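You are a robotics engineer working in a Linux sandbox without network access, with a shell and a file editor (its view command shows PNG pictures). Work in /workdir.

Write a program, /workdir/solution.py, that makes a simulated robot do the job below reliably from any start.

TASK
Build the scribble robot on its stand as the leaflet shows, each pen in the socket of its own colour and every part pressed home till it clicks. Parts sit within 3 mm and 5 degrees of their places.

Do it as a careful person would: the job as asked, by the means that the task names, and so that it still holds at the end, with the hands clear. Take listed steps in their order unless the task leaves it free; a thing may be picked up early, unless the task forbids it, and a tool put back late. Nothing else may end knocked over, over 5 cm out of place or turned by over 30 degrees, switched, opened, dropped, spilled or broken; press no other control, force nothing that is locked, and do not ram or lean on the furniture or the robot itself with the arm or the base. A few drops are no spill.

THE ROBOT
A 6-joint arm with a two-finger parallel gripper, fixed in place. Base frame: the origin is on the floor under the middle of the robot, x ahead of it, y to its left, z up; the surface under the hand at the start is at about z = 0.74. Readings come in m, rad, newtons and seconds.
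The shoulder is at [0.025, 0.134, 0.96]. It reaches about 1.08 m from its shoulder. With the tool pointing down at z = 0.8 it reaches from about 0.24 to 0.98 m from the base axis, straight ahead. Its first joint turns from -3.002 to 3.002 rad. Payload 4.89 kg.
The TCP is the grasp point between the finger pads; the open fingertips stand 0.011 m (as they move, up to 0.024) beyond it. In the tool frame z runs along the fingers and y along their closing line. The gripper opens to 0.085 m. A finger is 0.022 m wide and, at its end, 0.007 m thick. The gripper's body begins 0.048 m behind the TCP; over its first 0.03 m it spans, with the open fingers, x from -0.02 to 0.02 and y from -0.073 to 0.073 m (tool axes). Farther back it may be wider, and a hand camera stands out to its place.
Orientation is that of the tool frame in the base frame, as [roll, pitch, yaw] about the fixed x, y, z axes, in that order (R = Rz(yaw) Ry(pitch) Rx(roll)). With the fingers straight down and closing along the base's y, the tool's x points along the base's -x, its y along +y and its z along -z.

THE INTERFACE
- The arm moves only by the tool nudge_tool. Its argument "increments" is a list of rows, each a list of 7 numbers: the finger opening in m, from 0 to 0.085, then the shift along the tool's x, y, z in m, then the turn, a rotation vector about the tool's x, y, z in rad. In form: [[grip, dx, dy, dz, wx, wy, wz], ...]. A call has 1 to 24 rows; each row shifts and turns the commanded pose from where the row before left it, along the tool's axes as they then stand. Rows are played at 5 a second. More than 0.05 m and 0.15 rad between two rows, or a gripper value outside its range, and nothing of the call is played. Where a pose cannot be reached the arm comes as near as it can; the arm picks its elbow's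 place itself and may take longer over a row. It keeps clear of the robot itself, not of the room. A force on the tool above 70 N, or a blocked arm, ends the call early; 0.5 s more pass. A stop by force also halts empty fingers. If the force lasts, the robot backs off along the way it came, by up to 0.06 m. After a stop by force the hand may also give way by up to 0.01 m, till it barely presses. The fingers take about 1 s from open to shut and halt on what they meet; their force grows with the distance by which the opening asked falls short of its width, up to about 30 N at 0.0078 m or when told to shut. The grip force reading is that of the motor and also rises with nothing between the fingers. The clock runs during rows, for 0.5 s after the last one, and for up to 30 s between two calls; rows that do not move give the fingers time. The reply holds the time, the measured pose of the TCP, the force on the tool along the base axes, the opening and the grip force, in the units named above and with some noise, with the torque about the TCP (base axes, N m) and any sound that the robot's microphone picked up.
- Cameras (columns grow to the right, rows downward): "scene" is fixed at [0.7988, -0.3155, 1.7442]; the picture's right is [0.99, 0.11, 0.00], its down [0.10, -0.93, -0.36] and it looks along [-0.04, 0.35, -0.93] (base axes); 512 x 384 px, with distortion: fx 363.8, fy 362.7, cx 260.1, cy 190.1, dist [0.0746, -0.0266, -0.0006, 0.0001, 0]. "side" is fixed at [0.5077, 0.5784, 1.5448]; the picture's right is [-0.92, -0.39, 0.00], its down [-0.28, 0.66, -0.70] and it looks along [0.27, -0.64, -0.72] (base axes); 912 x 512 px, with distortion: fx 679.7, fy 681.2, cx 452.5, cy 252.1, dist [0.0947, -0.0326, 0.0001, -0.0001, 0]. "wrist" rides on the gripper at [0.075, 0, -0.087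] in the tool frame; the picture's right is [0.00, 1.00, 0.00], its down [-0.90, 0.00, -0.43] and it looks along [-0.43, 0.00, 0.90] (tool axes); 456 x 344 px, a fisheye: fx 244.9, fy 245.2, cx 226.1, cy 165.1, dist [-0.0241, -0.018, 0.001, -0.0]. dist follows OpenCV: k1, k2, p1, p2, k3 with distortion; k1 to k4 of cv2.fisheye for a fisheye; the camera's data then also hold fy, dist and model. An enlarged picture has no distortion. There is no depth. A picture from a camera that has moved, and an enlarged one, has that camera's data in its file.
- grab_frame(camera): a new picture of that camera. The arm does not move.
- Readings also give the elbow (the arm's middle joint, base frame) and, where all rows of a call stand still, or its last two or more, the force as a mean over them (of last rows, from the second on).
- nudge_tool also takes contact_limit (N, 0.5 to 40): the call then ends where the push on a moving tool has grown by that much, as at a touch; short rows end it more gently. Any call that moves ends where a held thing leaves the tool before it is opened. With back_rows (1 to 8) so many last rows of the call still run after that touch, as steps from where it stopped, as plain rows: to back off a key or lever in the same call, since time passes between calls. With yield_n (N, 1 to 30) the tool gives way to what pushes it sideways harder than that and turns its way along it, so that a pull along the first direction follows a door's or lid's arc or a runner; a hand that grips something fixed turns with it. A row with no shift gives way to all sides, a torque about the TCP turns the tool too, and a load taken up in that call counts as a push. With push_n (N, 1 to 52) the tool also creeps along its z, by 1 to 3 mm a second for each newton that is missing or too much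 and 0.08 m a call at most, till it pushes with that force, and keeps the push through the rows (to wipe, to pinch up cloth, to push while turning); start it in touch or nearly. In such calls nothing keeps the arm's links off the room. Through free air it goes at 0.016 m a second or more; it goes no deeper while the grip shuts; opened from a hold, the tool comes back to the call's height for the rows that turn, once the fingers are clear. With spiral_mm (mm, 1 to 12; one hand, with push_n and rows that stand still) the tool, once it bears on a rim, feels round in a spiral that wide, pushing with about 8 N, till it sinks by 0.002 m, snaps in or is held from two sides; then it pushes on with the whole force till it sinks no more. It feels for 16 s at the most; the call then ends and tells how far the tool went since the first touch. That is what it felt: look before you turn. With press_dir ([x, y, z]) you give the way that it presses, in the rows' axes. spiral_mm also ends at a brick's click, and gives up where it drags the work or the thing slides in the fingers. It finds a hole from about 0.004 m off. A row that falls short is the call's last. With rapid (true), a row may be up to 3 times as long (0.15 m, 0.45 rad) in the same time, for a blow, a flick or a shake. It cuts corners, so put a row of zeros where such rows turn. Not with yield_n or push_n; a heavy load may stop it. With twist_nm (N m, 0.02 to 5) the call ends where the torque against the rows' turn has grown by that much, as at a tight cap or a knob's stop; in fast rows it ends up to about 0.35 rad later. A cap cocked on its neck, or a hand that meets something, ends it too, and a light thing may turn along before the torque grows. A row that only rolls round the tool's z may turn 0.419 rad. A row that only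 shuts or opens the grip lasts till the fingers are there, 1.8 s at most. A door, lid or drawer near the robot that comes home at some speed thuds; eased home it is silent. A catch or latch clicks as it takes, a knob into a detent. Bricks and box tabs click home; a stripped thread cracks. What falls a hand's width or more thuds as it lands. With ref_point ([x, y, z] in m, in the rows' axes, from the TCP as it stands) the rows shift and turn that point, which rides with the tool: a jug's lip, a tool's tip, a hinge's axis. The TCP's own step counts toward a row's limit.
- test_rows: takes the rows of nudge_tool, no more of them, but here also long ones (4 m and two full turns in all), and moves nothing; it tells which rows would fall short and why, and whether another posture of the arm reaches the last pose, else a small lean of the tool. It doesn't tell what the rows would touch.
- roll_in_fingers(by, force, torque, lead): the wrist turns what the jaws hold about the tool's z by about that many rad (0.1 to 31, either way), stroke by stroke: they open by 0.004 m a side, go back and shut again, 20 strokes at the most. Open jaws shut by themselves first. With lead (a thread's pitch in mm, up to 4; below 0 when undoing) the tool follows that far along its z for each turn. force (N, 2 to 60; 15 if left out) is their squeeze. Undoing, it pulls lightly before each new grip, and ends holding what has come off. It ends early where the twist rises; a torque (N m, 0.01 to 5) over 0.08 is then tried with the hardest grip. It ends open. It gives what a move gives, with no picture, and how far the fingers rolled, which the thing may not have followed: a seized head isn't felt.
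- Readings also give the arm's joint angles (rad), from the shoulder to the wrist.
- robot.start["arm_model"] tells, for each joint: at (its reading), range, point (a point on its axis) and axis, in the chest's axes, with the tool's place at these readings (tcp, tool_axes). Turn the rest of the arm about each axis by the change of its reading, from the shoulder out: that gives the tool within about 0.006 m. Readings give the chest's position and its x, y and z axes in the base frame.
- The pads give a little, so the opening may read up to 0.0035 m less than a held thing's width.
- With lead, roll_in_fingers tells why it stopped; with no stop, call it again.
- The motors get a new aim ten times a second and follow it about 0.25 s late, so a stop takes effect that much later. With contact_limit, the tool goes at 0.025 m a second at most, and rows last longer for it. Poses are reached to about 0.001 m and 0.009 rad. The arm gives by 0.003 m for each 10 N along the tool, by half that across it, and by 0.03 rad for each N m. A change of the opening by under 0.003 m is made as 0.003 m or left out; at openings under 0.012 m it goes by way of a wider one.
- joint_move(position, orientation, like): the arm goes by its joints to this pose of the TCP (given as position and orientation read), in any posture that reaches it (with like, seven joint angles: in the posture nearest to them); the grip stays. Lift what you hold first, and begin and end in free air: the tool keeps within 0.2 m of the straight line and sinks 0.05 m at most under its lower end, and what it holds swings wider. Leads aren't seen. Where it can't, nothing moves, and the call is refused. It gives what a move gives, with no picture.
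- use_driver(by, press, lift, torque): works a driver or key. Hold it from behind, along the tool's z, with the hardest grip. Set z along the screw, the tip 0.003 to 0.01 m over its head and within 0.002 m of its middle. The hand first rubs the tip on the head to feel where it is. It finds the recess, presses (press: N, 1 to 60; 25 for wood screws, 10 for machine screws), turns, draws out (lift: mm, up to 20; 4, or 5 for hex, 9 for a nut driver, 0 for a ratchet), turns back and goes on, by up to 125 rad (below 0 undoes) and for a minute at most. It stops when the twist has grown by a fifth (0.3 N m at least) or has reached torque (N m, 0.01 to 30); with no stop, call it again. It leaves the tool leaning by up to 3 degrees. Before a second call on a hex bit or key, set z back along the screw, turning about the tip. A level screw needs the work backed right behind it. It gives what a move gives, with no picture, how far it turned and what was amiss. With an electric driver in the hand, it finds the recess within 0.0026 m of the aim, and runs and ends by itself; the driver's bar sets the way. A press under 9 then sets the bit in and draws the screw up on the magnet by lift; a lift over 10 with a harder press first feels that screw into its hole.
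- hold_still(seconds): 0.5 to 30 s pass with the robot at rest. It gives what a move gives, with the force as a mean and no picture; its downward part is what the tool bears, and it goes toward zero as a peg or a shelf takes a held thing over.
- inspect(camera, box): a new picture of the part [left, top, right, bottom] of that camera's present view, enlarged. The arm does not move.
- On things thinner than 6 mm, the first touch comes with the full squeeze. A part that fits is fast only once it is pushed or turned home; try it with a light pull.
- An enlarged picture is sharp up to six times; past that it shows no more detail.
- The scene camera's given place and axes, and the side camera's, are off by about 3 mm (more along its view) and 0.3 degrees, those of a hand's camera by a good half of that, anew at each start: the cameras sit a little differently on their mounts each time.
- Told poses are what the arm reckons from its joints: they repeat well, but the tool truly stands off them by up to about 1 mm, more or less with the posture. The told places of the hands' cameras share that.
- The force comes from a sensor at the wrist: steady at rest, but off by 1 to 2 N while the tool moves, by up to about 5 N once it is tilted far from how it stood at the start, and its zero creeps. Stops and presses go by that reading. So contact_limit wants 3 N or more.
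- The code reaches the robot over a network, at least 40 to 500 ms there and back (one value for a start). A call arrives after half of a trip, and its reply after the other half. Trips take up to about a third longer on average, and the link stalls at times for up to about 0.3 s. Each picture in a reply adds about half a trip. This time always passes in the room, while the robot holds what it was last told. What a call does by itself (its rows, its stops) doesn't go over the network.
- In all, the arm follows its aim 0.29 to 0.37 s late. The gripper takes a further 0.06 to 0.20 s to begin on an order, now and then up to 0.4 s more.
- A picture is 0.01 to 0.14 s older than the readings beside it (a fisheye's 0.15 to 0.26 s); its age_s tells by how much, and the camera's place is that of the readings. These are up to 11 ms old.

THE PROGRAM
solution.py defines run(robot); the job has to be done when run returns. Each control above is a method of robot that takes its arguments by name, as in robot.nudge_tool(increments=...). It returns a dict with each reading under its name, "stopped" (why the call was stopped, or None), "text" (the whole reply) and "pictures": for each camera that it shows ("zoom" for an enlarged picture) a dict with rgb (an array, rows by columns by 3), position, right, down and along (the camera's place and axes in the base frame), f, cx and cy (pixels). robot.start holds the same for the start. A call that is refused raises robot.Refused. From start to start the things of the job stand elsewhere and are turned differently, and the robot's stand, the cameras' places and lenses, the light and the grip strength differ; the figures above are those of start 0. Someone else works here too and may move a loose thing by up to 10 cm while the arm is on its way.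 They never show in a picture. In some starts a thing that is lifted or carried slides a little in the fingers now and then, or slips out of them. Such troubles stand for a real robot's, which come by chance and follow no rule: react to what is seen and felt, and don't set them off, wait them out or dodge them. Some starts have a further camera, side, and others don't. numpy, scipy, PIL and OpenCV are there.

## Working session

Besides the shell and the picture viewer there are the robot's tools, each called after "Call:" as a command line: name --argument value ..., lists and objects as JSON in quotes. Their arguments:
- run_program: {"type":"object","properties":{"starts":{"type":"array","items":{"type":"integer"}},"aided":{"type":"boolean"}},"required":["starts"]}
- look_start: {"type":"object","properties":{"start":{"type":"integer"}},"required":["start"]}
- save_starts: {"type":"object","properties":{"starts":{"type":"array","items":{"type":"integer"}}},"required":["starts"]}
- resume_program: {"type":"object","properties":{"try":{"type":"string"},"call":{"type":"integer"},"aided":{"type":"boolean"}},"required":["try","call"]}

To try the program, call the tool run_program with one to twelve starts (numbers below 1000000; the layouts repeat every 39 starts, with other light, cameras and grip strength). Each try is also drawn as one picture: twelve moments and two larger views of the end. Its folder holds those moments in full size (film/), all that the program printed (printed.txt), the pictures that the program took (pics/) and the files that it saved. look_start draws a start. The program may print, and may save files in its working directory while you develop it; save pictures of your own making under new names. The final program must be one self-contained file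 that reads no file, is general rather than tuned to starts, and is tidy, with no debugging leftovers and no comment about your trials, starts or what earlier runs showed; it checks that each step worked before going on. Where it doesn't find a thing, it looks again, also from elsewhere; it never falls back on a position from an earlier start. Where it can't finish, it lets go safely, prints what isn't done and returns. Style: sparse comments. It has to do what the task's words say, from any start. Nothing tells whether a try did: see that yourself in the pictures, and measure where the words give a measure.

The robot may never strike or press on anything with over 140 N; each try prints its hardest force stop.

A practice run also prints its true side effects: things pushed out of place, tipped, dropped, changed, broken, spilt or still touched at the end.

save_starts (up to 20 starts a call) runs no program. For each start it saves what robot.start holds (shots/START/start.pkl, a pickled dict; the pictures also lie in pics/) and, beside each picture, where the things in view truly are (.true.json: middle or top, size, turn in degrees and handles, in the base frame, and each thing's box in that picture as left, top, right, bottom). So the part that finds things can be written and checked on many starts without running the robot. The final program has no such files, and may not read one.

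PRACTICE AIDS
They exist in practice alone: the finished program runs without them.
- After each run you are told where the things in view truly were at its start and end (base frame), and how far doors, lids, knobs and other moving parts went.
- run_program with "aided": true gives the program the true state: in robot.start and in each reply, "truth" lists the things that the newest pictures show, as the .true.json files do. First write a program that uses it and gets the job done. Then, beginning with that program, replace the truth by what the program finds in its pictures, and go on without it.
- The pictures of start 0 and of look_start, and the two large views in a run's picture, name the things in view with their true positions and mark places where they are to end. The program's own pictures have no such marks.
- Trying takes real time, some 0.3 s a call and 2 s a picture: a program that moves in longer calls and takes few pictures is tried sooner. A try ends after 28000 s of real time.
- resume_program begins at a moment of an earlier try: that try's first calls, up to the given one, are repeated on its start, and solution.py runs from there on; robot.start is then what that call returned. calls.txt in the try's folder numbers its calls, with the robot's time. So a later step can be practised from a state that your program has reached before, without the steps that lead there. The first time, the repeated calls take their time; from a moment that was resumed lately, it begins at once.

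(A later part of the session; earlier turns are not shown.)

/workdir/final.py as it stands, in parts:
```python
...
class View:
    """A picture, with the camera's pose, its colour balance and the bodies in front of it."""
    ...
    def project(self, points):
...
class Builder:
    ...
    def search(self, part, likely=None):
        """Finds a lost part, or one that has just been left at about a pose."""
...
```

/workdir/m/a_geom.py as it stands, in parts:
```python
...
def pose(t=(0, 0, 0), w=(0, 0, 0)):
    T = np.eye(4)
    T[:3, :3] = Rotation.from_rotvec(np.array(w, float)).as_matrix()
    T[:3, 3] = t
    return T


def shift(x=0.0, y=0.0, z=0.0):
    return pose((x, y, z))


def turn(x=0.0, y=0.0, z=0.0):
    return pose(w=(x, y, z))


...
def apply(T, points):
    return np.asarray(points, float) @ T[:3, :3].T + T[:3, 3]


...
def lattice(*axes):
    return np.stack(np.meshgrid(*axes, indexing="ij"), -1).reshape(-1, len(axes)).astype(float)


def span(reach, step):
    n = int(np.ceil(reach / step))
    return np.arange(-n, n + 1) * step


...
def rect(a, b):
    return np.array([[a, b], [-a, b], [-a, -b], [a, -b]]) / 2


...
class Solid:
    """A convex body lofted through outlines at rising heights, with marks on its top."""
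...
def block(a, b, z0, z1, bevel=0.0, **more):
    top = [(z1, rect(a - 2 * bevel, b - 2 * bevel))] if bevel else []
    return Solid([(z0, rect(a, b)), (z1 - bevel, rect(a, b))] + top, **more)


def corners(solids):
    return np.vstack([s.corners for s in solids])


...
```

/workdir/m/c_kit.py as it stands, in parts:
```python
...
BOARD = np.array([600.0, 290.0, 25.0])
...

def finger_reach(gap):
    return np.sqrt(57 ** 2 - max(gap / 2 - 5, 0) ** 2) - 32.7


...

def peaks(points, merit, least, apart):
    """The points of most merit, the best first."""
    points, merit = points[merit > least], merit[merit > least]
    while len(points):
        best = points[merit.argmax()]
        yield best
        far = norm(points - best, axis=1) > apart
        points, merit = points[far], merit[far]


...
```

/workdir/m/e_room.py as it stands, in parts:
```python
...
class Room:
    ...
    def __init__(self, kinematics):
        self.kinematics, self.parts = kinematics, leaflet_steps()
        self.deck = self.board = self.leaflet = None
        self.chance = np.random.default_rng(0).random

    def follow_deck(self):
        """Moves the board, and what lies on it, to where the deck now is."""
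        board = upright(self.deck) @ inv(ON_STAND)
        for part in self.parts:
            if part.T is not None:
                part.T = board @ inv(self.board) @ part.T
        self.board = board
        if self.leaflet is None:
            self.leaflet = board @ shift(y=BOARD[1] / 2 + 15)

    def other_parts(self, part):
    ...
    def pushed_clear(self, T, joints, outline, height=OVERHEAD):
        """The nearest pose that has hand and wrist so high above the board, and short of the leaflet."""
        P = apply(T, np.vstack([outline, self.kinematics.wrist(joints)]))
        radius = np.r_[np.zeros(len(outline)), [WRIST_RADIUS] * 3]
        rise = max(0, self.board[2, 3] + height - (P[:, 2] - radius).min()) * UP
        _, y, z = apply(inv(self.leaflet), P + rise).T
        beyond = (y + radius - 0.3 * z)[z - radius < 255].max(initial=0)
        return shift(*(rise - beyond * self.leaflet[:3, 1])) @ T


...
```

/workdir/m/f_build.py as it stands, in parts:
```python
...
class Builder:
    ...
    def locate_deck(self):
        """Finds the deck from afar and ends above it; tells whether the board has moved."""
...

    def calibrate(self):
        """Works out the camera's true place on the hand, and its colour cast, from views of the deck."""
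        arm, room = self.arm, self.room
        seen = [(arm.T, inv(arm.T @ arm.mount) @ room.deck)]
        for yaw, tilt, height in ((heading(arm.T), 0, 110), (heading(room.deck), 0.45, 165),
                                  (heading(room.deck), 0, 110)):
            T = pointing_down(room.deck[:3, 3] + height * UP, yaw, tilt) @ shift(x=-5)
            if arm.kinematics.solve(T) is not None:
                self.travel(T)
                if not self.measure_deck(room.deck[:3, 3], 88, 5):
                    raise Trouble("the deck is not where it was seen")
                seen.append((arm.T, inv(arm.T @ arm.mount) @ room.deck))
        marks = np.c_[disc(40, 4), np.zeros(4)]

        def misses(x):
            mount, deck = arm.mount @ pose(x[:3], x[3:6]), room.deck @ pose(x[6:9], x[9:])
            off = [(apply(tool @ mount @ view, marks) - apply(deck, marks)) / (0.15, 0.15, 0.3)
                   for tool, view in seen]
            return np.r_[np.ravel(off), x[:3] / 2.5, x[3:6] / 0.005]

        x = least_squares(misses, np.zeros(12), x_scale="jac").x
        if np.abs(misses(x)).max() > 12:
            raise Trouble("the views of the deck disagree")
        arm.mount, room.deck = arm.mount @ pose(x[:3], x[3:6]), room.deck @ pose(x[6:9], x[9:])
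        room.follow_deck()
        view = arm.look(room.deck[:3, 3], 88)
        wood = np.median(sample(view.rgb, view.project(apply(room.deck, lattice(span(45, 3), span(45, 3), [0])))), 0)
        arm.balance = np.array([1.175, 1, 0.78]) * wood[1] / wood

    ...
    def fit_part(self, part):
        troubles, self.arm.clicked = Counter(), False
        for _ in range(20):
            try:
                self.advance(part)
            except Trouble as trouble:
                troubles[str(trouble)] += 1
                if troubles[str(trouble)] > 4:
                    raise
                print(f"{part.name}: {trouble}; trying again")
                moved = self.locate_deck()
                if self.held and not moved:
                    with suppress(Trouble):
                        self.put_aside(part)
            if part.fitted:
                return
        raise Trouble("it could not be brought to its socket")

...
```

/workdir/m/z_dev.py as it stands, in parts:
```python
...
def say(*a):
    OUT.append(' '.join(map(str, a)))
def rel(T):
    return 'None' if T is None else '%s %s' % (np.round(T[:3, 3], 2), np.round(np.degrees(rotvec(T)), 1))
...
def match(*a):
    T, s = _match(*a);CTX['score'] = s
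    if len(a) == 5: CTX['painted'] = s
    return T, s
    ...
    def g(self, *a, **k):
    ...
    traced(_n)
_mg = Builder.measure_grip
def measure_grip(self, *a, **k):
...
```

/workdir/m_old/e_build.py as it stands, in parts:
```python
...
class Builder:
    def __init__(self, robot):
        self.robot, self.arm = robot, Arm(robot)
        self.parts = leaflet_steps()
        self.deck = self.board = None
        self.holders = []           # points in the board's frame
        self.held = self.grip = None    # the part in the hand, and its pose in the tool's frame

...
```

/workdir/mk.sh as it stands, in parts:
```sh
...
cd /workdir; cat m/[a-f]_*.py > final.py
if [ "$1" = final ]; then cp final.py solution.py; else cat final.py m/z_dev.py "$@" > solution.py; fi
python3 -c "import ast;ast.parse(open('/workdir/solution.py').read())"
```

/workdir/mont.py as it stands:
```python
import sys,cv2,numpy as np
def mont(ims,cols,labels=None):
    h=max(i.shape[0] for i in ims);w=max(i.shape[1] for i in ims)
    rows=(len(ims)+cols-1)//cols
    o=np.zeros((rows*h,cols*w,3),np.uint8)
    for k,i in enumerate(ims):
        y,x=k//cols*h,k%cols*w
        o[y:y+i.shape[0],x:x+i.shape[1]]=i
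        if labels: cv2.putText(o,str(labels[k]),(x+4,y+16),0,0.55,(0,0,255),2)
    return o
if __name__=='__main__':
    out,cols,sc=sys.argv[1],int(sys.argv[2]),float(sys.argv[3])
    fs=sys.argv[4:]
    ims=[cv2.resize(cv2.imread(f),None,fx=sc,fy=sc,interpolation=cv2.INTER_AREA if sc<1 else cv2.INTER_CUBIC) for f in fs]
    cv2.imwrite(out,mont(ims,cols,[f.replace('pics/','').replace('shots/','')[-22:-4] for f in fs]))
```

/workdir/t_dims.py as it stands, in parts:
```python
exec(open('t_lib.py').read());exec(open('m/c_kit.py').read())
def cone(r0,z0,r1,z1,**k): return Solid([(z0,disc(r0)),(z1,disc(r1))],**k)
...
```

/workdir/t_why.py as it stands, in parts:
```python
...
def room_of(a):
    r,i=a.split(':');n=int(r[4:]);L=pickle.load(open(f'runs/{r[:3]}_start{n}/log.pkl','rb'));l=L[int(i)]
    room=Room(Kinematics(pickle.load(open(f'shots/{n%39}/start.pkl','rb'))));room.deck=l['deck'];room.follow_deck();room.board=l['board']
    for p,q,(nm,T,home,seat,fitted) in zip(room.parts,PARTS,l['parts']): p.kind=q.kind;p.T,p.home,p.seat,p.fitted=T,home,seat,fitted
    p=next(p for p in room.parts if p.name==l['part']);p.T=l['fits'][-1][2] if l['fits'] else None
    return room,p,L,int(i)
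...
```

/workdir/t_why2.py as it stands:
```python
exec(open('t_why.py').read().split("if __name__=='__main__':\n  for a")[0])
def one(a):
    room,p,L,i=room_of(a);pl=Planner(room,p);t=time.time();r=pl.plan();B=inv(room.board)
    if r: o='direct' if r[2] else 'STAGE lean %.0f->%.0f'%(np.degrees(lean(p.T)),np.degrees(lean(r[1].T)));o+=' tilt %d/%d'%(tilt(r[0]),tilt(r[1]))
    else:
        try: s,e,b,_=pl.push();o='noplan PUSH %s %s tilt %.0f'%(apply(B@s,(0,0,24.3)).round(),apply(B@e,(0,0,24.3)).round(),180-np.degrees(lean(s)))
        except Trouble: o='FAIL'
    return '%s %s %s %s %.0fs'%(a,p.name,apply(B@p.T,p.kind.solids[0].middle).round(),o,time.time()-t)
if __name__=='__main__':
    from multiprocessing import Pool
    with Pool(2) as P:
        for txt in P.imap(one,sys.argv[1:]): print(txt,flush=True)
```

```bash
cd /workdir; python3 - <<'E'
def sub(f,a,b,n=1):
    s=open(f).read();assert s.count(a)>=1,(f,a);open(f,'w').write(s.replace(a,b) if n==0 else s.replace(a,b,n))
def cut(f,a,b,new):
    s=open(f).read();i=s.index(a);j=s.index(b,i) if b else len(s);open(f,'w').write(s[:i]+new+s[j:])
sub('m/c_kit.py','''

def finger_reach''','''LEAFLET = [Solid([(0, rect(420, 2)), (265, rect(420, 2) + (0, 151))], paint="white")]


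def finger_reach''')
sub('m/c_kit.py','''def peaks(''','''def find_leaflet(view, board):
    """The leaflet stands behind the board and leans away from it."""
    poses = [board @ pose((0, 230, -BOARD[2]), (0, 0, a)) for a in span(0.35, 0.04)]
    T, _ = match([view], LEAFLET, poses, lattice(span(200, 8), span(70, 8), [0]) @ board[:3, :3].T, 8)
    return match([view], LEAFLET, [T @ turn(z=a) for a in span(0.04, 0.01)], lattice(span(10, 2), span(10, 2), [0]), 3)


def peaks(''')
sub('m/e_room.py','''        if self.leaflet is None:
            self.leaflet = board @ shift(y=BOARD[1] / 2 + 15)
''','')
sub('m/e_room.py','''        _, y, z = apply(inv(self.leaflet), P + rise).T
        beyond = (y + radius - 0.3 * z)[z - radius < 255].max(initial=0)
        return shift(*(rise - beyond * self.leaflet[:3, 1])) @ T
''','''        leaflet, width = self.leaflet or (self.board @ shift(0, BOARD[1] / 2 + 20, -BOARD[2]), 2 * BOARD[0])
        x, y, z = apply(inv(leaflet), P + rise).T
        near = (np.abs(x) - radius < width / 2 + 50) & (z - radius < 285)
        beyond = (y + 1.15 * radius + 10 - 0.55 * z)[near].max(initial=0)
        return shift(*(rise - beyond * leaflet[:3, 1])) @ T
''')
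sub('m/e_room.py','''        self.deck = self.board = self.leaflet = None
''','''        self.deck = self.board = None
        self.leaflet = None     # its foot's pose and its width; till it is seen, it may be anywhere behind the board
''')
sub('m/f_build.py','''    def calibrate(self):''','''    def locate_leaflet(self):
        picture = self.robot.grab_frame(camera="scene")["pictures"]["scene"]
        T, score = find_leaflet(View(picture), self.room.board)
        self.room.leaflet = (T, np.ptp(corners(LEAFLET)[:, 0])) if score > 0.5 else None

    def calibrate(self):''')
sub('m/f_build.py','''                moved = self.locate_deck()
''','''                moved = self.locate_deck()
                self.locate_leaflet()
''')
sub('t_why.py','''    p=next(p for p''','''    T,sc=find_leaflet(View(pickle.load(open(f'shots/{n%39}/start.pkl','rb'))['pictures']['scene']),room.board);room.leaflet=(T,420) if sc>.5 else None
    p=next(p for p''')
sub('m/z_dev.py',"_mg = Builder.measure_grip","""_ll = Builder.locate_leaflet
def locate_leaflet(self):
    _ll(self);say('  leaflet', self.room.leaflet and rel(inv(self.room.board) @ self.room.leaflet[0]))
Builder.locate_leaflet = locate_leaflet
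_mg = Builder.measure_grip""")
E
./mk.sh m/y_drop.py; export OMP_NUM_THREADS=1 OPENBLAS_NUM_THREADS=1; python3 t_why2.py 021_4:112 021_4:141 021_26:108 021_26:135 021_29:109 021_25:79
```

```text
021_4:112 purple pen [-224.  136.    9.] direct tilt 26/60 0s
021_4:141 green pen [ 49. 108.   9.] STAGE lean 87->90 tilt 17/20 3s
021_26:108 purple pen [-54.  98.   2.] noplan PUSH [-24. 103.   6.] [-67.  74.   6.] tilt 20 19s
021_26:135 green pen [-138.  203.  -16.] STAGE lean 88->90 tilt 2/0 3s
021_29:109 green pen [-92.  92.   3.] noplan PUSH [ -8. 149.  10.] [-26. 137.  10.] tilt 0 6s
021_25:79 first lamp [-135.  153.  -18.] FAIL 9s
```

Call:
run_program --starts '[2,4,5,7,27,30,33,34]'

```text
start 2: the program ran to its end; ended at 1939 s after 865 calls; force stops 0; side effects: none; picture: runs/022_start2/film.png
truly, at the start (base frame, m): red felt pen middle [0.63, 0.163, 0.819], turned -45.0 degrees; blue felt pen middle [0.545, 0.078, 0.819], turned -45.0 degrees; green felt pen middle [0.672, 0.205, 0.819], turned -45.0 degrees; purple felt pen middle [0.587, 0.12, 0.819], turned -45.0 degrees; shaker motor middle [0.834, -0.205, 0.782], turned -45.0 degrees; off-centre weight middle [0.89, -0.261, 0.781], turned -45.0 degrees; teal block battery middle [0.902, -0.145, 0.789], turned -45.0 degrees; plug-in switch middle [0.958, -0.194, 0.78], turned -45.0 degrees; plug-in lamp middle [0.619, 0.039, 0.783], turned -45.0 degrees; plug-in lamp middle [0.668, 0.088, 0.783], turned -45.0 degrees
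truly, at the end (base frame, m): red felt pen middle [0.725, -0.028, 0.82], turned -169.0 degrees; blue felt pen middle [0.784, -0.087, 0.82], turned 100.0 degrees; green felt pen middle [0.843, -0.028, 0.82], turned 115.0 degrees; purple felt pen middle [0.784, 0.031, 0.82], turned 25.0 degrees; shaker motor middle [0.784, -0.028, 0.841], turned -45.0 degrees; off-centre weight middle [0.791, -0.035, 0.857], turned -45.0 degrees; teal block battery middle [0.82, 0.007, 0.848], turned -45.0 degrees; plug-in switch middle [0.747, -0.065, 0.839], turned 134.0 degrees; plug-in lamp middle [0.746, 0.01, 0.842], turned -34.0 degrees; plug-in lamp middle [0.719, 0.038, 0.772], turned -80.0 degrees; round deck middle [0.784, -0.028, 0.829], turned -45.0 degrees; scribble robot board middle [0.778, -0.035, 0.782], turned -45.0 degrees
FAILED first lamp the hand cannot get at it
dropped 8 troubles 15
slid 10 snaps 9 cpu 582

start 4: the program ran to its end; ended at 819 s after 448 calls; force stops 0; side effects: none; picture: runs/022_start4/film.png
truly, at the start (base frame, m): red felt pen middle [0.524, 0.198, 0.819], turned -45.0 degrees; blue felt pen middle [0.439, 0.113, 0.819], turned -45.0 degrees; green felt pen middle [0.566, 0.24, 0.819], turned -45.0 degrees; purple felt pen middle [0.481, 0.155, 0.819], turned -45.0 degrees; shaker motor middle [0.728, -0.17, 0.782], turned -45.0 degrees; off-centre weight middle [0.784, -0.226, 0.781], turned -45.0 degrees; teal block battery middle [0.795, -0.11, 0.789], turned -45.0 degrees; plug-in switch middle [0.852, -0.159, 0.78], turned -45.0 degrees; plug-in lamp middle [0.513, 0.074, 0.783], turned -45.0 degrees; plug-in lamp middle [0.562, 0.124, 0.783], turned -45.0 degrees
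truly, at the end (base frame, m): red felt pen middle [0.619, 0.005, 0.82], turned -44.0 degrees; blue felt pen middle [0.68, -0.053, 0.82], turned -4.0 degrees; green felt pen middle [0.738, 0.007, 0.82], turned -45.0 degrees; purple felt pen middle [0.678, 0.065, 0.82], turned -109.0 degrees; shaker motor middle [0.679, 0.006, 0.841], turned -44.0 degrees; off-centre weight middle [0.685, -0.001, 0.857], turned -45.0 degrees; teal block battery middle [0.714, 0.042, 0.848], turned -44.0 degrees; plug-in switch middle [0.643, -0.031, 0.839], turned -44.0 degrees; plug-in lamp middle [0.64, 0.044, 0.842], turned 57.0 degrees; plug-in lamp middle [0.718, -0.032, 0.842], turned 91.0 degrees; round deck middle [0.679, 0.006, 0.829], turned -44.0 degrees; scribble robot board middle [0.672, 0.0, 0.782], turned -45.0 degrees
dropped 5 troubles 5
slid 0 snaps 10 cpu 178

start 5: the program ran to its end; ended at 1149 s after 519 calls; force stops 0; side effects: none; picture: runs/022_start5/film.png
truly, at the start (base frame, m): red felt pen middle [0.594, 0.127, 0.819], turned -45.0 degrees; blue felt pen middle [0.51, 0.042, 0.819], turned -45.0 degrees; green felt pen middle [0.637, 0.17, 0.819], turned -45.0 degrees; purple felt pen middle [0.552, 0.085, 0.819], turned -45.0 degrees; shaker motor middle [0.799, -0.24, 0.782], turned -45.0 degrees; off-centre weight middle [0.855, -0.296, 0.781], turned -45.0 degrees; teal block battery middle [0.866, -0.18, 0.789], turned -45.0 degrees; plug-in switch middle [0.923, -0.23, 0.78], turned -45.0 degrees; plug-in lamp middle [0.583, 0.004, 0.783], turned -45.0 degrees; plug-in lamp middle [0.633, 0.053, 0.783], turned -45.0 degrees
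truly, at the end (base frame, m): red felt pen middle [0.69, -0.063, 0.82], turned 101.0 degrees; blue felt pen middle [0.749, -0.123, 0.82], turned -45.0 degrees; green felt pen middle [0.809, -0.064, 0.82], turned -45.0 degrees; purple felt pen middle [0.75, -0.004, 0.82], turned -45.0 degrees; shaker motor middle [0.749, -0.063, 0.841], turned -45.0 degrees; off-centre weight middle [0.756, -0.07, 0.857], turned -45.0 degrees; teal block battery middle [0.785, -0.028, 0.848], turned -45.0 degrees; plug-in switch middle [0.712, -0.1, 0.839], turned -46.0 degrees; plug-in lamp middle [0.711, -0.025, 0.842], turned 10.0 degrees; plug-in lamp middle [0.787, -0.102, 0.842], turned -166.0 degrees; round deck middle [0.749, -0.063, 0.829], turned -45.0 degrees; scribble robot board middle [0.742, -0.071, 0.782], turned -45.0 degrees
dropped 6 troubles 6
slid 1 snaps 10 cpu 257

start 7: the program ran to its end; ended at 927 s after 475 calls; force stops 0; side effects: none; picture: runs/022_start7/film.png
truly, at the start (base frame, m): red felt pen middle [0.665, 0.269, 0.819], turned -45.0 degrees; blue felt pen middle [0.58, 0.184, 0.819], turned -45.0 degrees; green felt pen middle [0.708, 0.311, 0.819], turned -45.0 degrees; purple felt pen middle [0.623, 0.226, 0.819], turned -45.0 degrees; shaker motor middle [0.87, -0.099, 0.782], turned -45.0 degrees; off-centre weight middle [0.926, -0.155, 0.781], turned -45.0 degrees; teal block battery middle [0.937, -0.039, 0.789], turned -45.0 degrees; plug-in switch middle [0.993, -0.088, 0.78], turned -45.0 degrees; plug-in lamp middle [0.654, 0.145, 0.783], turned -45.0 degrees; plug-in lamp middle [0.704, 0.194, 0.783], turned -45.0 degrees; round deck middle [0.82, 0.078, 0.829], turned -45.0 degrees
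truly, at the end (base frame, m): red felt pen middle [0.761, 0.078, 0.82], turned -25.0 degrees; blue felt pen middle [0.82, 0.018, 0.82], turned 17.0 degrees; green felt pen middle [0.879, 0.078, 0.82], turned 116.0 degrees; purple felt pen middle [0.82, 0.137, 0.82], turned 4.0 degrees; shaker motor middle [0.82, 0.078, 0.841], turned -45.0 degrees; off-centre weight middle [0.827, 0.071, 0.857], turned -45.0 degrees; teal block battery middle [0.855, 0.113, 0.848], turned -45.0 degrees; plug-in switch middle [0.783, 0.041, 0.839], turned -45.0 degrees; plug-in lamp middle [0.782, 0.116, 0.842], turned -45.0 degrees; plug-in lamp middle [0.858, 0.039, 0.842], turned -73.0 degrees; round deck middle [0.82, 0.078, 0.829], turned -45.0 degrees; scribble robot board middle [0.813, 0.071, 0.782], turned -45.0 degrees
dropped 6 troubles 6
slid 0 snaps 10 cpu 189

start 27: the program ran to its end; ended at 872 s after 437 calls; force stops 0; side effects: none; picture: runs/022_start27/film.png
truly, at the start (base frame, m): red felt pen middle [0.63, 0.163, 0.819], turned -45.0 degrees; blue felt pen middle [0.545, 0.078, 0.819], turned -45.0 degrees; green felt pen middle [0.672, 0.205, 0.819], turned -45.0 degrees; purple felt pen middle [0.587, 0.12, 0.819], turned -45.0 degrees; shaker motor middle [0.834, -0.205, 0.782], turned -45.0 degrees; off-centre weight middle [0.89, -0.261, 0.781], turned -45.0 degrees; teal block battery middle [0.902, -0.145, 0.789], turned -45.0 degrees; plug-in switch middle [0.958, -0.194, 0.78], turned -45.0 degrees; plug-in lamp middle [0.619, 0.039, 0.783], turned -45.0 degrees; plug-in lamp middle [0.668, 0.088, 0.783], turned -45.0 degrees; scribble robot leaflet middle [0.899, 0.254, 0.873], turned -48.0 degrees
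truly, at the end (base frame, m): red felt pen middle [0.726, -0.027, 0.82], turned -76.0 degrees; blue felt pen middle [0.784, -0.088, 0.82], turned -104.0 degrees; green felt pen middle [0.845, -0.03, 0.82], turned -167.0 degrees; purple felt pen middle [0.787, 0.031, 0.82], turned -111.0 degrees; shaker motor middle [0.786, -0.028, 0.841], turned -46.0 degrees; off-centre weight middle [0.792, -0.035, 0.857], turned -46.0 degrees; teal block battery middle [0.822, 0.006, 0.848], turned -46.0 degrees; plug-in switch middle [0.748, -0.064, 0.839], turned -47.0 degrees; plug-in lamp middle [0.748, 0.011, 0.842], turned -46.0 degrees; plug-in lamp middle [0.823, -0.068, 0.842], turned -151.0 degrees; round deck middle [0.786, -0.028, 0.829], turned -46.0 degrees; scribble robot board middle [0.778, -0.035, 0.782], turned -45.0 degrees
dropped 6 troubles 6
slid 0 snaps 10 cpu 137

start 30: the program ran to its end; ended at 1024 s after 529 calls; force stops 0; side effects: none; picture: runs/022_start30/film.png
truly, at the start (base frame, m): red felt pen middle [0.63, 0.092, 0.819], turned -45.0 degrees; blue felt pen middle [0.545, 0.007, 0.819], turned -45.0 degrees; green felt pen middle [0.672, 0.134, 0.819], turned -45.0 degrees; purple felt pen middle [0.587, 0.049, 0.819], turned -45.0 degrees; shaker motor middle [0.834, -0.276, 0.782], turned -45.0 degrees; off-centre weight middle [0.89, -0.332, 0.781], turned -45.0 degrees; teal block battery middle [0.902, -0.216, 0.789], turned -45.0 degrees; plug-in switch middle [0.958, -0.265, 0.78], turned -45.0 degrees; plug-in lamp middle [0.619, -0.032, 0.783], turned -45.0 degrees; plug-in lamp middle [0.668, 0.018, 0.783], turned -45.0 degrees
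truly, at the end (base frame, m): red felt pen middle [0.725, -0.101, 0.82], turned -20.0 degrees; blue felt pen middle [0.786, -0.159, 0.82], turned -27.0 degrees; green felt pen middle [0.844, -0.099, 0.82], turned -44.0 degrees; purple felt pen middle [0.783, -0.041, 0.82], turned 147.0 degrees; shaker motor middle [0.785, -0.1, 0.841], turned -44.0 degrees; off-centre weight middle [0.791, -0.106, 0.857], turned -44.0 degrees; teal block battery middle [0.819, -0.064, 0.848], turned -44.0 degrees; plug-in switch middle [0.749, -0.138, 0.839], turned -43.0 degrees; plug-in lamp middle [0.746, -0.063, 0.842], turned -146.0 degrees; plug-in lamp middle [0.824, -0.137, 0.842], turned -156.0 degrees; round deck middle [0.785, -0.1, 0.829], turned -44.0 degrees; scribble robot board middle [0.778, -0.106, 0.782], turned -45.0 degrees
dropped 6 troubles 8
slid 2 snaps 10 cpu 260

start 33: the program ran to its end; ended at 1556 s after 762 calls; force stops 0; side effects: bot pen blue on the floor; picture: runs/022_start33/film.png
truly, at the start (base frame, m): red felt pen middle [0.559, 0.163, 0.819], turned -45.0 degrees; blue felt pen middle [0.474, 0.078, 0.819], turned -45.0 degrees; green felt pen middle [0.602, 0.205, 0.819], turned -45.0 degrees; purple felt pen middle [0.517, 0.12, 0.819], turned -45.0 degrees; shaker motor middle [0.764, -0.205, 0.782], turned -45.0 degrees; off-centre weight middle [0.82, -0.261, 0.781], turned -45.0 degrees; teal block battery middle [0.831, -0.145, 0.789], turned -45.0 degrees; plug-in switch middle [0.887, -0.194, 0.78], turned -45.0 degrees; plug-in lamp middle [0.548, 0.039, 0.783], turned -45.0 degrees; plug-in lamp middle [0.598, 0.088, 0.783], turned -45.0 degrees
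truly, at the end (base frame, m): red felt pen middle [0.655, -0.028, 0.82], turned 150.0 degrees; blue felt pen middle [0.415, -0.154, 0.007], turned 5.0 degrees; green felt pen middle [0.774, -0.03, 0.82], turned -165.0 degrees; purple felt pen middle [0.716, 0.031, 0.82], turned -21.0 degrees; shaker motor middle [0.715, -0.029, 0.841], turned -46.0 degrees; off-centre weight middle [0.721, -0.036, 0.857], turned -47.0 degrees; teal block battery middle [0.751, 0.006, 0.848], turned -45.0 degrees; plug-in switch middle [0.677, -0.065, 0.839], turned -46.0 degrees; plug-in lamp middle [0.677, 0.01, 0.842], turned 77.0 degrees; plug-in lamp middle [0.752, -0.068, 0.842], turned -147.0 degrees; round deck middle [0.715, -0.029, 0.829], turned -46.0 degrees; scribble robot board middle [0.707, -0.035, 0.782], turned -45.0 degrees
FAILED blue pen it was not found
dropped 10 troubles 15
slid 3 snaps 9 cpu 305

start 34: the program ran to its end; ended at 3926 s after 1260 calls; force stops 0; side effects: none; picture: runs/022_start34/film.png
truly, at the start (base frame, m): red felt pen middle [0.559, 0.233, 0.819], turned -45.0 degrees; blue felt pen middle [0.474, 0.148, 0.819], turned -45.0 degrees; green felt pen middle [0.602, 0.276, 0.819], turned -45.0 degrees; purple felt pen middle [0.517, 0.191, 0.819], turned -45.0 degrees; shaker motor middle [0.764, -0.134, 0.782], turned -45.0 degrees; off-centre weight middle [0.82, -0.19, 0.781], turned -45.0 degrees; teal block battery middle [0.831, -0.074, 0.789], turned -45.0 degrees; plug-in switch middle [0.887, -0.124, 0.78], turned -45.0 degrees; plug-in lamp middle [0.548, 0.11, 0.783], turned -45.0 degrees; plug-in lamp middle [0.598, 0.159, 0.783], turned -45.0 degrees
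truly, at the end (base frame, m): red felt pen middle [0.655, 0.043, 0.82], turned -86.0 degrees; blue felt pen middle [0.713, -0.018, 0.82], turned -58.0 degrees; green felt pen middle [0.774, 0.041, 0.82], turned -131.0 degrees; purple felt pen middle [0.715, 0.101, 0.82], turned -76.0 degrees; shaker motor middle [0.714, 0.042, 0.841], turned -46.0 degrees; off-centre weight middle [0.7, -0.005, 0.771], turned 177.0 degrees; teal block battery middle [0.75, 0.076, 0.848], turned -46.0 degrees; plug-in switch middle [0.731, -0.011, 0.773], turned -174.0 degrees; plug-in lamp middle [0.677, 0.081, 0.842], turned -106.0 degrees; plug-in lamp middle [0.752, 0.003, 0.842], turned -79.0 degrees; round deck middle [0.714, 0.042, 0.829], turned -46.0 degrees; scribble robot board middle [0.707, 0.035, 0.782], turned -45.0 degrees
FAILED weight the hand cannot get at it
FAILED switch the hand cannot get at it
dropped 7 troubles 21
slid 3 snaps 8 cpu 1829
```

```bash
cd /workdir; cat > tr.py <<'E'
import sys,re
for r in sys.argv[1:]:
    print('---',r);block=[]
    def flush():
        t=[l for l in block if re.search('TROUBLE|NOPLAN|FAILED',l)]
        if len([l for l in t if 'slipped' not in l])>0:
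            seen=set()
            for l in block:
                k=re.sub(r'[#t]\d+|cpu.*','',l)
                if k not in seen: print(l[:140])
                seen.add(k)
    cur=None
    for l in open(f'runs/{r}/trace.txt'):
        if m:=re.match(r'== advance (.*) t\d',l):
            if m[1]!=cur: flush();block=[];cur=m[1]
        if re.search(r'DROPPED|EXAMINE|TROUBLE|STAGE|tilt [3-9]\d|STOP|PUSH|NOPLAN|FAILED',l):
            l=re.sub(r' +',' ',l.strip());l=re.sub(r'(\d)\.\d+(?=[ \]])',lambda m:m[0][:3],l);l=re.sub(r'EXAMINE \[.*?\]','EX',l);l=re.sub(r' back.*? out \[0\. 0\. 0\.\]','',l)
            block.append(l)
    flush()
E
python3 tr.py 022_start2 022_start30 022_start33 022_start34 | awk 'NR<150'
```

```text
--- 022_start2
DROPPED switch lift at row 2 of 5
!! TROUBLE in insert it slipped out of the fingers
#33 EX n 3 low -0.4 score 0.7 [226.6 38.4 7.7] axis [-0.2 0.9 -0.0] cpu 13.4
NOPLAN cpu 2.8
PUSH tips [262. 40. 5.] to [240. 39. 5.] tilt 20 cpu 13.8
#36 EX n 3 low -0.2 score 0.7 [211.9 38.6 7.8] axis [-0.1 0.9 -0. ] cpu 14.0
PUSH tips [247. 34. 6.] to [225. 36. 6.] tilt 20 cpu 18.5
#38 EX n 2 low -0.1 score 0.7 [197.1 41.5 7.9] axis [0.0 1. 0. ] cpu 7.7
plan STAGE [-87.8 -67.1 8. ] [ -41.7 -100.9 100.9] w 26 40 tips [ 0. 4. 19.3] tilt 5/5 cpu 3.7
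#44 EX n 3 low -0.1 score 0.7 [-100.3 -81.0 7.8] axis [-0.7 -0.7 -0. ] cpu 25.5
plan direct w 26 40 tips [ 0. 2.2 13.2] tilt 35/55 cpu 0.8
!! TROUBLE in insert it did not enter its socket
#70 EX n 3 low -0.4 score 0.7 [-100.5 -79.8 7.6] axis [ 0.7 -0.7 0.0] cpu 24.9
plan STAGE [-87.8 -67.1 8. ] [ -41.7 -100.9 100.9] w 26 33 tips [ 0. 2.7 14.8] tilt 20/20 cpu 2.6
#76 EX n 3 low -0.5 score 0.7 [-100.1 -80.1 7.6 ] axis [-0.7 -0.7 0.0] cpu 23.3
plan direct w 26 33 tips [ 0. -2.2 13.2] tilt 35/55 cpu 0.6
DROPPED first lamp cross at row 3 of 12
!! TROUBLE in insert it slipped out of the fingers
#96 EX n 3 low -0.3 score 0.7 [-90.5 -12.5 6.7] axis [ 0.1 -0.9 -0.0] cpu 15.5
NOPLAN cpu 1.4
PUSH tips [-74. -31. 5.] to [-101. -5. 5.] tilt 20 cpu 4.6
#99 EX n 3 low -0.2 score 0.7 [-94.7 13.4 6.7] axis [-0.7 -0.6 0. ] cpu 14.0
PUSH tips [-102. 30. 7.] to [-96. 9. 7.] tilt 20 cpu 10.3
#102 EX n 3 low -0.1 score 0.7 [-92.9 10.9 6.8] axis [-0.5 -0.8 -0.0] cpu 12.8
!! TROUBLE in push_free the hand cannot get at it
FAILED first lamp the hand cannot get at it
--- 022_start30
DROPPED purple pen cross at row 5 of 12
!! TROUBLE in insert it slipped out of the fingers
#138 EX n 3 low 0.3 score 0.8 [-90.9 -54.8 9.2] axis [ 0.2 -0.9 0.0] cpu 15.6
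plan direct w 16 30 tips [ 3.7 -0. 82.4] tilt 58/31 cpu 0.1
!! TROUBLE in advance the fingers did not close on it
#155 EX n 3 low 2.3 score 0.7 [-41.6 51.0 91.2] axis [ 0. -0. 1.] cpu 15.3
--- 022_start33
DROPPED blue pen cross at row 6 of 16
!! TROUBLE in insert it slipped out of the fingers
#172 EX n 3 low -25.5 score 0.3 [-52.1 231.4 63.4] axis [0.0 0.0 1. ] cpu 8.4
!! TROUBLE in search it was not found
#191 EX n 3 low 6.7 score 0.4 [-46.3 261.6 15.8] axis [-0.1 -0.9 -0.0] cpu 7.0
#210 EX n 3 low -25.4 score 0.3 [-52.1 231.4 63.6] axis [0.0 0.0 1. ] cpu 7.7
#229 EX n 3 low -25.3 score 0.3 [-52.1 231.1 63.7] axis [0.0 0. 1. ] cpu 7.6
#248 EX n 3 low -25.3 score 0.3 [-46.3 235.9 -17.1 ] axis [ 1. 0. -0.0] cpu 7.0
FAILED blue pen it was not found
--- 022_start34
t79 [ 46.2 -18.5 36.1] [-0.2 -0.1 -0. ] F [-0.1, -0.3, 0.0] gap 0.0 heard: thud !STOP stopped in row 10: the held thing left the tool; the c
!! TROUBLE in insert it slipped out of the fingers
#24 EX n 2 low -0.9 score 0.4 [ 58.4 -21.3 6.0] axis [ 0.0 -0.0 -1. ] cpu 12.5
#26 EX n 2 low -1.0 score 0.6 [ 58.5 -21.0 5.0] axis [-0. 0.0 -1. ] cpu 13.0
#33 EX n 3 low -16.7 score 0.2 [ 268.3 -148.4 -9.2] axis [-0.0 0.9 0.3 ] cpu 17.1
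#36 EX n 3 low -15.9 score 0.1 [ 117.6 -148.3 -8.4] axis [-0.0 0.9 0.3 ] cpu 15.7
#39 EX n 3 low -15.9 score 0.2 [ 80.9 -148.3 -8.0] axis [-0.0 0.9 0.3 ] cpu 16.4
#44 EX n 3 low -15.2 score 0.2 [ 264.5 -147.8 -7.6] axis [-0.0 0.9 0.3] cpu 14.1
#47 EX n 3 low -5.1 score 0.1 [ 219.8 -152.0 2.5] axis [-0. 0.9 0.3] cpu 16.7
#50 EX n 3 low -14.6 score 0.2 [-110.1 -146.9 -6.9] axis [-0. 0.9 0.3] cpu 15.2
#55 EX n 3 low -4.1 score 0.2 [ -86.5 -161.9 19.4] axis [-0. 0.8 0.4] cpu 11.0
#58 EX n 3 low -7.0 score 0.2 [ -52.7 -151.2 0.9] axis [0.0 0.9 0.2] cpu 12.5
#61 EX n 3 low -12.2 score 0.2 [ 55.2 -150.2 -2.3] axis [-0.0 -0.9 -0.1] cpu 22.4
#66 EX n 3 low -19.7 score 0.2 [-173.1 -148.3 -5.5] axis [0.1 0.9 0.2] cpu 15.9
#69 EX n 3 low -26.0 score 0.1 [-230.6 -139.7 -18.1] axis [-0.1 -0.9 -0.0] cpu 19.1
#72 EX n 3 low -2.3 score 0.1 [ 145.6 -150.0 4.3] axis [0.0 0.1 0.9] cpu 13.8
#76 EX n 3 low -22.8 score 0.2 [-148.8 -151.3 0.7] axis [-0. 0.9 0.4] cpu 19.9
#79 EX n 3 low -13.6 score 0.1 [-254.8 151.4 -4.8] axis [0.0 0.9 0.1] cpu 19.7
#82 EX n 3 low -21.8 score 0.2 [-186.2 -142.3 -13.9] axis [ 0. -0.9 -0.4] cpu 15.9
#86 EX n 3 low -15.1 score 0.1 [ -60.2 -147.4 -7.3] axis [-0. 0.9 0.3] cpu 20.2
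#89 EX n 3 low -25.6 score 0.2 [-188.7 -144.2 -18.7] axis [-0.0 -1. 0.0] cpu 18.8
#91 EX n 2 low -0.3 score 0.6 [ 58.2 -21.3 5.7] axis [-0.0 0. -1. ] cpu 11.6
NOPLAN cpu 3.1
PUSH tips [69. -9. 11.] to [ 50. -21. 11.] tilt 60 cpu 17.6
#93 EX n 2 low -0.6 score 0.5 [ 40.5 -27.3 5.4] axis [ 0. 0. -1.] cpu 9.6
#102 EX n 3 low -14.7 score 0.2 [ -77.8 -147.2 -7.1] axis [-0.0 0.9 0.3] cpu 13.9
#105 EX n 3 low -14.8 score 0.1 [ 25.6 -148.6 -5.3] axis [-0.0 -1. 0.0] cpu 17.2
#108 EX n 3 low -15.8 score 0.2 [-158.3 -147.6 -7.9] axis [-0.0 0.9 0.3 ] cpu 17.9
#113 EX n 3 low -13.9 score 0.2 [-141.3 -147.6 -6.6] axis [-0.0 0.9 0.2] cpu 13.9
#116 EX n 3 low -25.3 score 0.1 [-148.0 -150.1 -0.5] axis [-0. -0.9 0.1] cpu 10.5
#119 EX n 3 low -13.7 score 0.2 [ -53.8 -147.9 -5.2] axis [0. 0.9 0.3] cpu 19.5
#124 EX n 3 low 14.6 score 0.1 [-154.1 -161.8 21.5] axis [-0.0 -0.9 -0.1] cpu 13.5
#127 EX n 3 low 20.9 score 0.1 [ -99.4 -164.1 29.1] axis [0.0 0.9 0.4] cpu 13.9
#130 EX n 3 low 83.2 score 0.1 [ 221.1 -210.5 94.2] axis [-0. 1. 0.0] cpu 10.3
#135 EX n 3 low -22.3 score 0.2 [-181.2 -151.3 1.7] axis [0. 0.9 0.4] cpu 16.9
#138 EX n 3 low -13.3 score 0.1 [-162.4 -149.3 -6.8 ] axis [-0.0 -0.9 -0.1 ] cpu 18.5
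#141 EX n 3 low -6.7 score 0.2 [ 92.2 -151.3 2.2] axis [ 0.0 -0.9 -0.4] cpu 11.5
#145 EX n 3 low -27.2 score 0.1 [-183.0 -143.3 -14.9] axis [-0.0 -0.9 -0.2] cpu 18.0
#148 EX n 3 low 79.0 score 0.1 [-171.3 -193.2 91.9] axis [-0.0 -0.8 -0.4] cpu 9.4
#151 EX n 3 low 5.5 score 0.1 [-173.7 -162.5 29.7] axis [0. 0.9 0.4] cpu 14.1
#155 EX n 3 low -5.7 score 0.1 [-156.0 -159.5 17.8 ] axis [-0. 0.9 0.4] cpu 15.6
#158 EX n 3 low 55.6 score 0.1 [-144.9 -181.4 65.7] axis [ 0.0 -0.8 -0.4] cpu 12.5
#161 EX n 3 low 37.6 score 0.1 [-121.7 -177.6 62.1] axis [0.0 0.9 0.2] cpu 11.9
!! TROUBLE in push_free the hand cannot get at it
FAILED weight the hand cannot get at it
DROPPED switch cross at row 7 of 14
!! TROUBLE in insert it slipped out of the fingers
#178 EX n 2 low -24.9 score 0.2 [167.8 243.7 -15.9] axis [ 0.0 -1. -0.0] cpu 5.2
#181 EX n 3 low -26.5 score 0.3 [183.6 250.4 -18. ] axis [ 1. 0.0 -0.0] cpu 8.5
#183 EX n 2 low 58.3 score 0.2 [176.3 200.3 68.2] axis [-0.0 0.8 -0.5 ] cpu 5.8
#188 EX n 3 low -10.0 score 0.3 [-197.5 -134.8 4.0] axis [ 0.7 0.1 -0.7 ] cpu 13.9
#191 EX n 3 low 94.3 score 0.2 [-12.9 169.3 109.3] axis [-0.0 -0.8 -0.4] cpu 17.2
#194 EX n 3 low -15.4 score 0.4 [-269.4 -132.1 -0.9] axis [ 0. -0.9 -0.3] cpu 14.9
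#199 EX n 3 low -18.2 score 0.4 [-188.9 -133.3 -4.4] axis [ 0.6 0.1 -0.7] cpu 14.8
#202 EX n 3 low -7.7 score 0.3 [-224.0 -134.4 3.7] axis [ 0. -0.9 -0.4] cpu 17.0
#205 EX n 3 low 91.6 score 0.2 [ 14.4 173.3 101.7] axis [-0. 0.9 -0.3] cpu 14.9
#210 EX n 3 low -13.5 score 0.3 [-269.8 -131.5 0.7] axis [-0. 0.9 -0.4] cpu 15.3
#213 EX n 3 low -25.5 score 0.3 [-207.7 -131.8 -15.0] axis [ 0.0 0.0 -1. ] cpu 16.6
#216 EX n 3 low -26.0 score 0.4 [-233.4 -129.0 -15.4] axis [ 0.0 0.1 -0.9] cpu 14.9
#221 EX n 3 low 102.5 score 0.1 [-185.7 -204.7 111.6] axis [ 0. -0.9 -0.2] cpu 12.4
#224 EX n 3 low 57.5 score 0.4 [-2.6 9.0 70.9] axis [0.4 0.8 0.0] cpu 18.0
#227 EX n 3 low -24.4 score 0.3 [-244.4 -130.1 -14.0] axis [-0.0 0.0 -1. ] cpu 17.8
#232 EX n 3 low -10.9 score 0.3 [-190.8 -132.7 -1.3] axis [-0. 0.9 -0.3] cpu 15.4
#235 EX n 3 low -27.9 score 0.1 [308.8 151.0 -12.3] axis [ 0.0 0.9 -0.4] cpu 9.3
#238 EX n 3 low -24.7 score 0.3 [-190.2 -134.6 -14.2] axis [-0.0 -0.0 -1. ] cpu 14.0
#242 EX n 3 low 59.6 score 0.1 [-170.2 -223.5 75.7 ] axis [-0.1 -0.9 -0.2] cpu 10.2
#245 EX n 3 low 31.3 score 0.2 [58.0 35.3 46.3 ] axis [-0.6 0.7 -0.1] cpu 15.6
#248 EX n 3 low -13.0 score 0.1 [271.3 151.5 -3.0] axis [-0. 0.9 0.3] cpu 13.5
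#251 EX n 2 low -26.5 score 0.0 [291.9 170.7 -17.7] axis [ 0.0 1. -0.0] cpu 8.1
#253 EX n 2 low -0.6 score 0.1 [229.8 150.1 7.4] axis [ 0. -1. -0.0] cpu 8.3
#256 EX n 3 low 59.1 score 0.4 [ 0.0 10.2 72.7 ] axis [ 0.0 -1. -0.1 ] cpu 18.7
!! TROUBLE in search it was not found
#262 EX n 2 low -25.0 score 0.2 [167.8 243.8 -16.2] axis [ 0.0 -1. -0.0] cpu 7.5
#265 EX n 3 low -24.4 score 0.3 [181.8 250.6 -14.0] axis [ 0.0 0. -1. ] cpu 11.4
#267 EX n 2 low 47.7 score 0.2 [176.4 201.8 57.5] axis [ 0.0 -0.8 -0.4] cpu 7.6
#272 EX n 3 low -13.9 score 0.3 [-210.4 -132.2 -0.2] axis [-0. 0.9 -0.4] cpu 19.7
#275 EX n 3 low -0.3 score 0.3 [-241.8 -133.0 10.2] axis [ 0.0 -0.0 -1. ] cpu 17.3
#278 EX n 3 low 63.1 score 0.2 [ 19.0 185.1 77.1] axis [ 0.0 -0.8 -0.4] cpu 18.6
#283 EX n 3 low 0.6 score 0.3 [-205.5 -133.4 11.0] axis [ 0.0 -0.0 -1. ] cpu 18.2
#286 EX n 3 low -19.5 score 0.3 [-211.6 -133.0 -5.7] axis [ 0.6 0.0 -0.7] cpu 18.2
#289 EX n 3 low 88.3 score 0.2 [-21.0 164.9 102.4] axis [-0. 0.9 -0.2] cpu 18.7
#294 EX n 3 low -24.7 score 0.3 [-220.9 -132.3 -14.3] axis [ 0. -0.0 -1. ] cpu 18.2
#297 EX n 3 low -20.1 score 0.4 [-272.4 -133.0 -6.0] axis [-0.7 0.0 -0.6] cpu 18.8
#300 EX n 3 low -24.8 score 0.3 [-236.2 -131.8 -14.4] axis [ 0.0 0.0 -1. ] cpu 18.4
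#305 EX n 3 low 61.7 score 0.2 [-182.6 -176.2 74.6 ] axis [-0. 0.9 -0.2] cpu 13.1
#308 EX n 3 low 58.3 score 0.4 [ 1.8 9.4 71.5] axis [ 0.9 0.1 -0.0] cpu 19.3
#311 EX n 3 low 42.0 score 0.2 [-206.0 -172.1 56.2] axis [-0.0 0.9 0.1] cpu 12.0
#316 EX n 3 low -11.4 score 0.3 [-190.8 -132.8 -1.7] axis [-0. 0.9 -0.3] cpu 14.2
#319 EX n 3 low 65.8 score 0.2 [-179.3 -191.3 74.5] axis [-0. 0.9 -0.1] cpu 9.9
#322 EX n 3 low 29.9 score 0.2 [56.8 36.7 45.6] axis [-0.5 0.8 -0.1] cpu 11.1
#326 EX n 3 low 29.8 score 0.4 [42.6 13.5 45.1] axis [ 0.9 -0.3 0.0] cpu 12.7
#329 EX n 3 low 61.4 score 0.0 [122.9 23.6 74.6] axis [ 0.3 -0.8 -0.3] cpu 11.7
#332 EX n 3 low 56.7 score 0.4 [-2.1 7.9 71.7] axis [ 0.8 -0.1 -0.5] cpu 14.4
#336 EX n 3 low -26.5 score 0.4 [-216.7 -134.2 -16.0] axis [ 0.0 -0.0 -1. ] cpu 14.7
#339 EX n 3 low 0.6 score 0.3 [-272.3 -132.2 10.9] axis [-0. 0.0 -1. ] cpu 13.7
#342 EX n 3 low -24.6 score 0.2 [-195.8 -132.2 -11.3] axis [-0. 1. 0.0] cpu 10.5
NOPLAN cpu 2.0
!! TROUBLE in push_free the hand cannot get at it
FAILED switch the hand cannot get at it
```

```bash
cd /workdir; python3 - <<'E'
import pickle,cv2,numpy as np
from mont import mont
L=pickle.load(open('runs/022_start34/log.pkl','rb'))
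ims=[];lab=[]
for i in (23,24,26,92,93):
    ims.append(cv2.resize(L[i]['pic']['rgb'][...,::-1],(360,360),interpolation=cv2.INTER_AREA));lab.append(i)
for i in [i for i,l in enumerate(L) if l['tag']=='sightings' and l['part']=='switch'][:10]:
    exec(open('final.py').read(),g:={});v=g['View'](L[i]['pic'],L[i]['T']);q=v.project(g['apply'](L[i]['board'],(50,-16,8))).astype(int)
    im=cv2.copyMakeBorder(L[i]['pic']['rgb'][...,::-1],60,60,60,60,0)[max(q[1],0):q[1]+120,max(q[0],0):q[0]+120]
    ims.append(cv2.resize(im,(360,360),interpolation=cv2.INTER_CUBIC));lab.append(i)
cv2.imwrite('v/a.png',mont(ims,5,lab))
E
```

```text
(no output)
```

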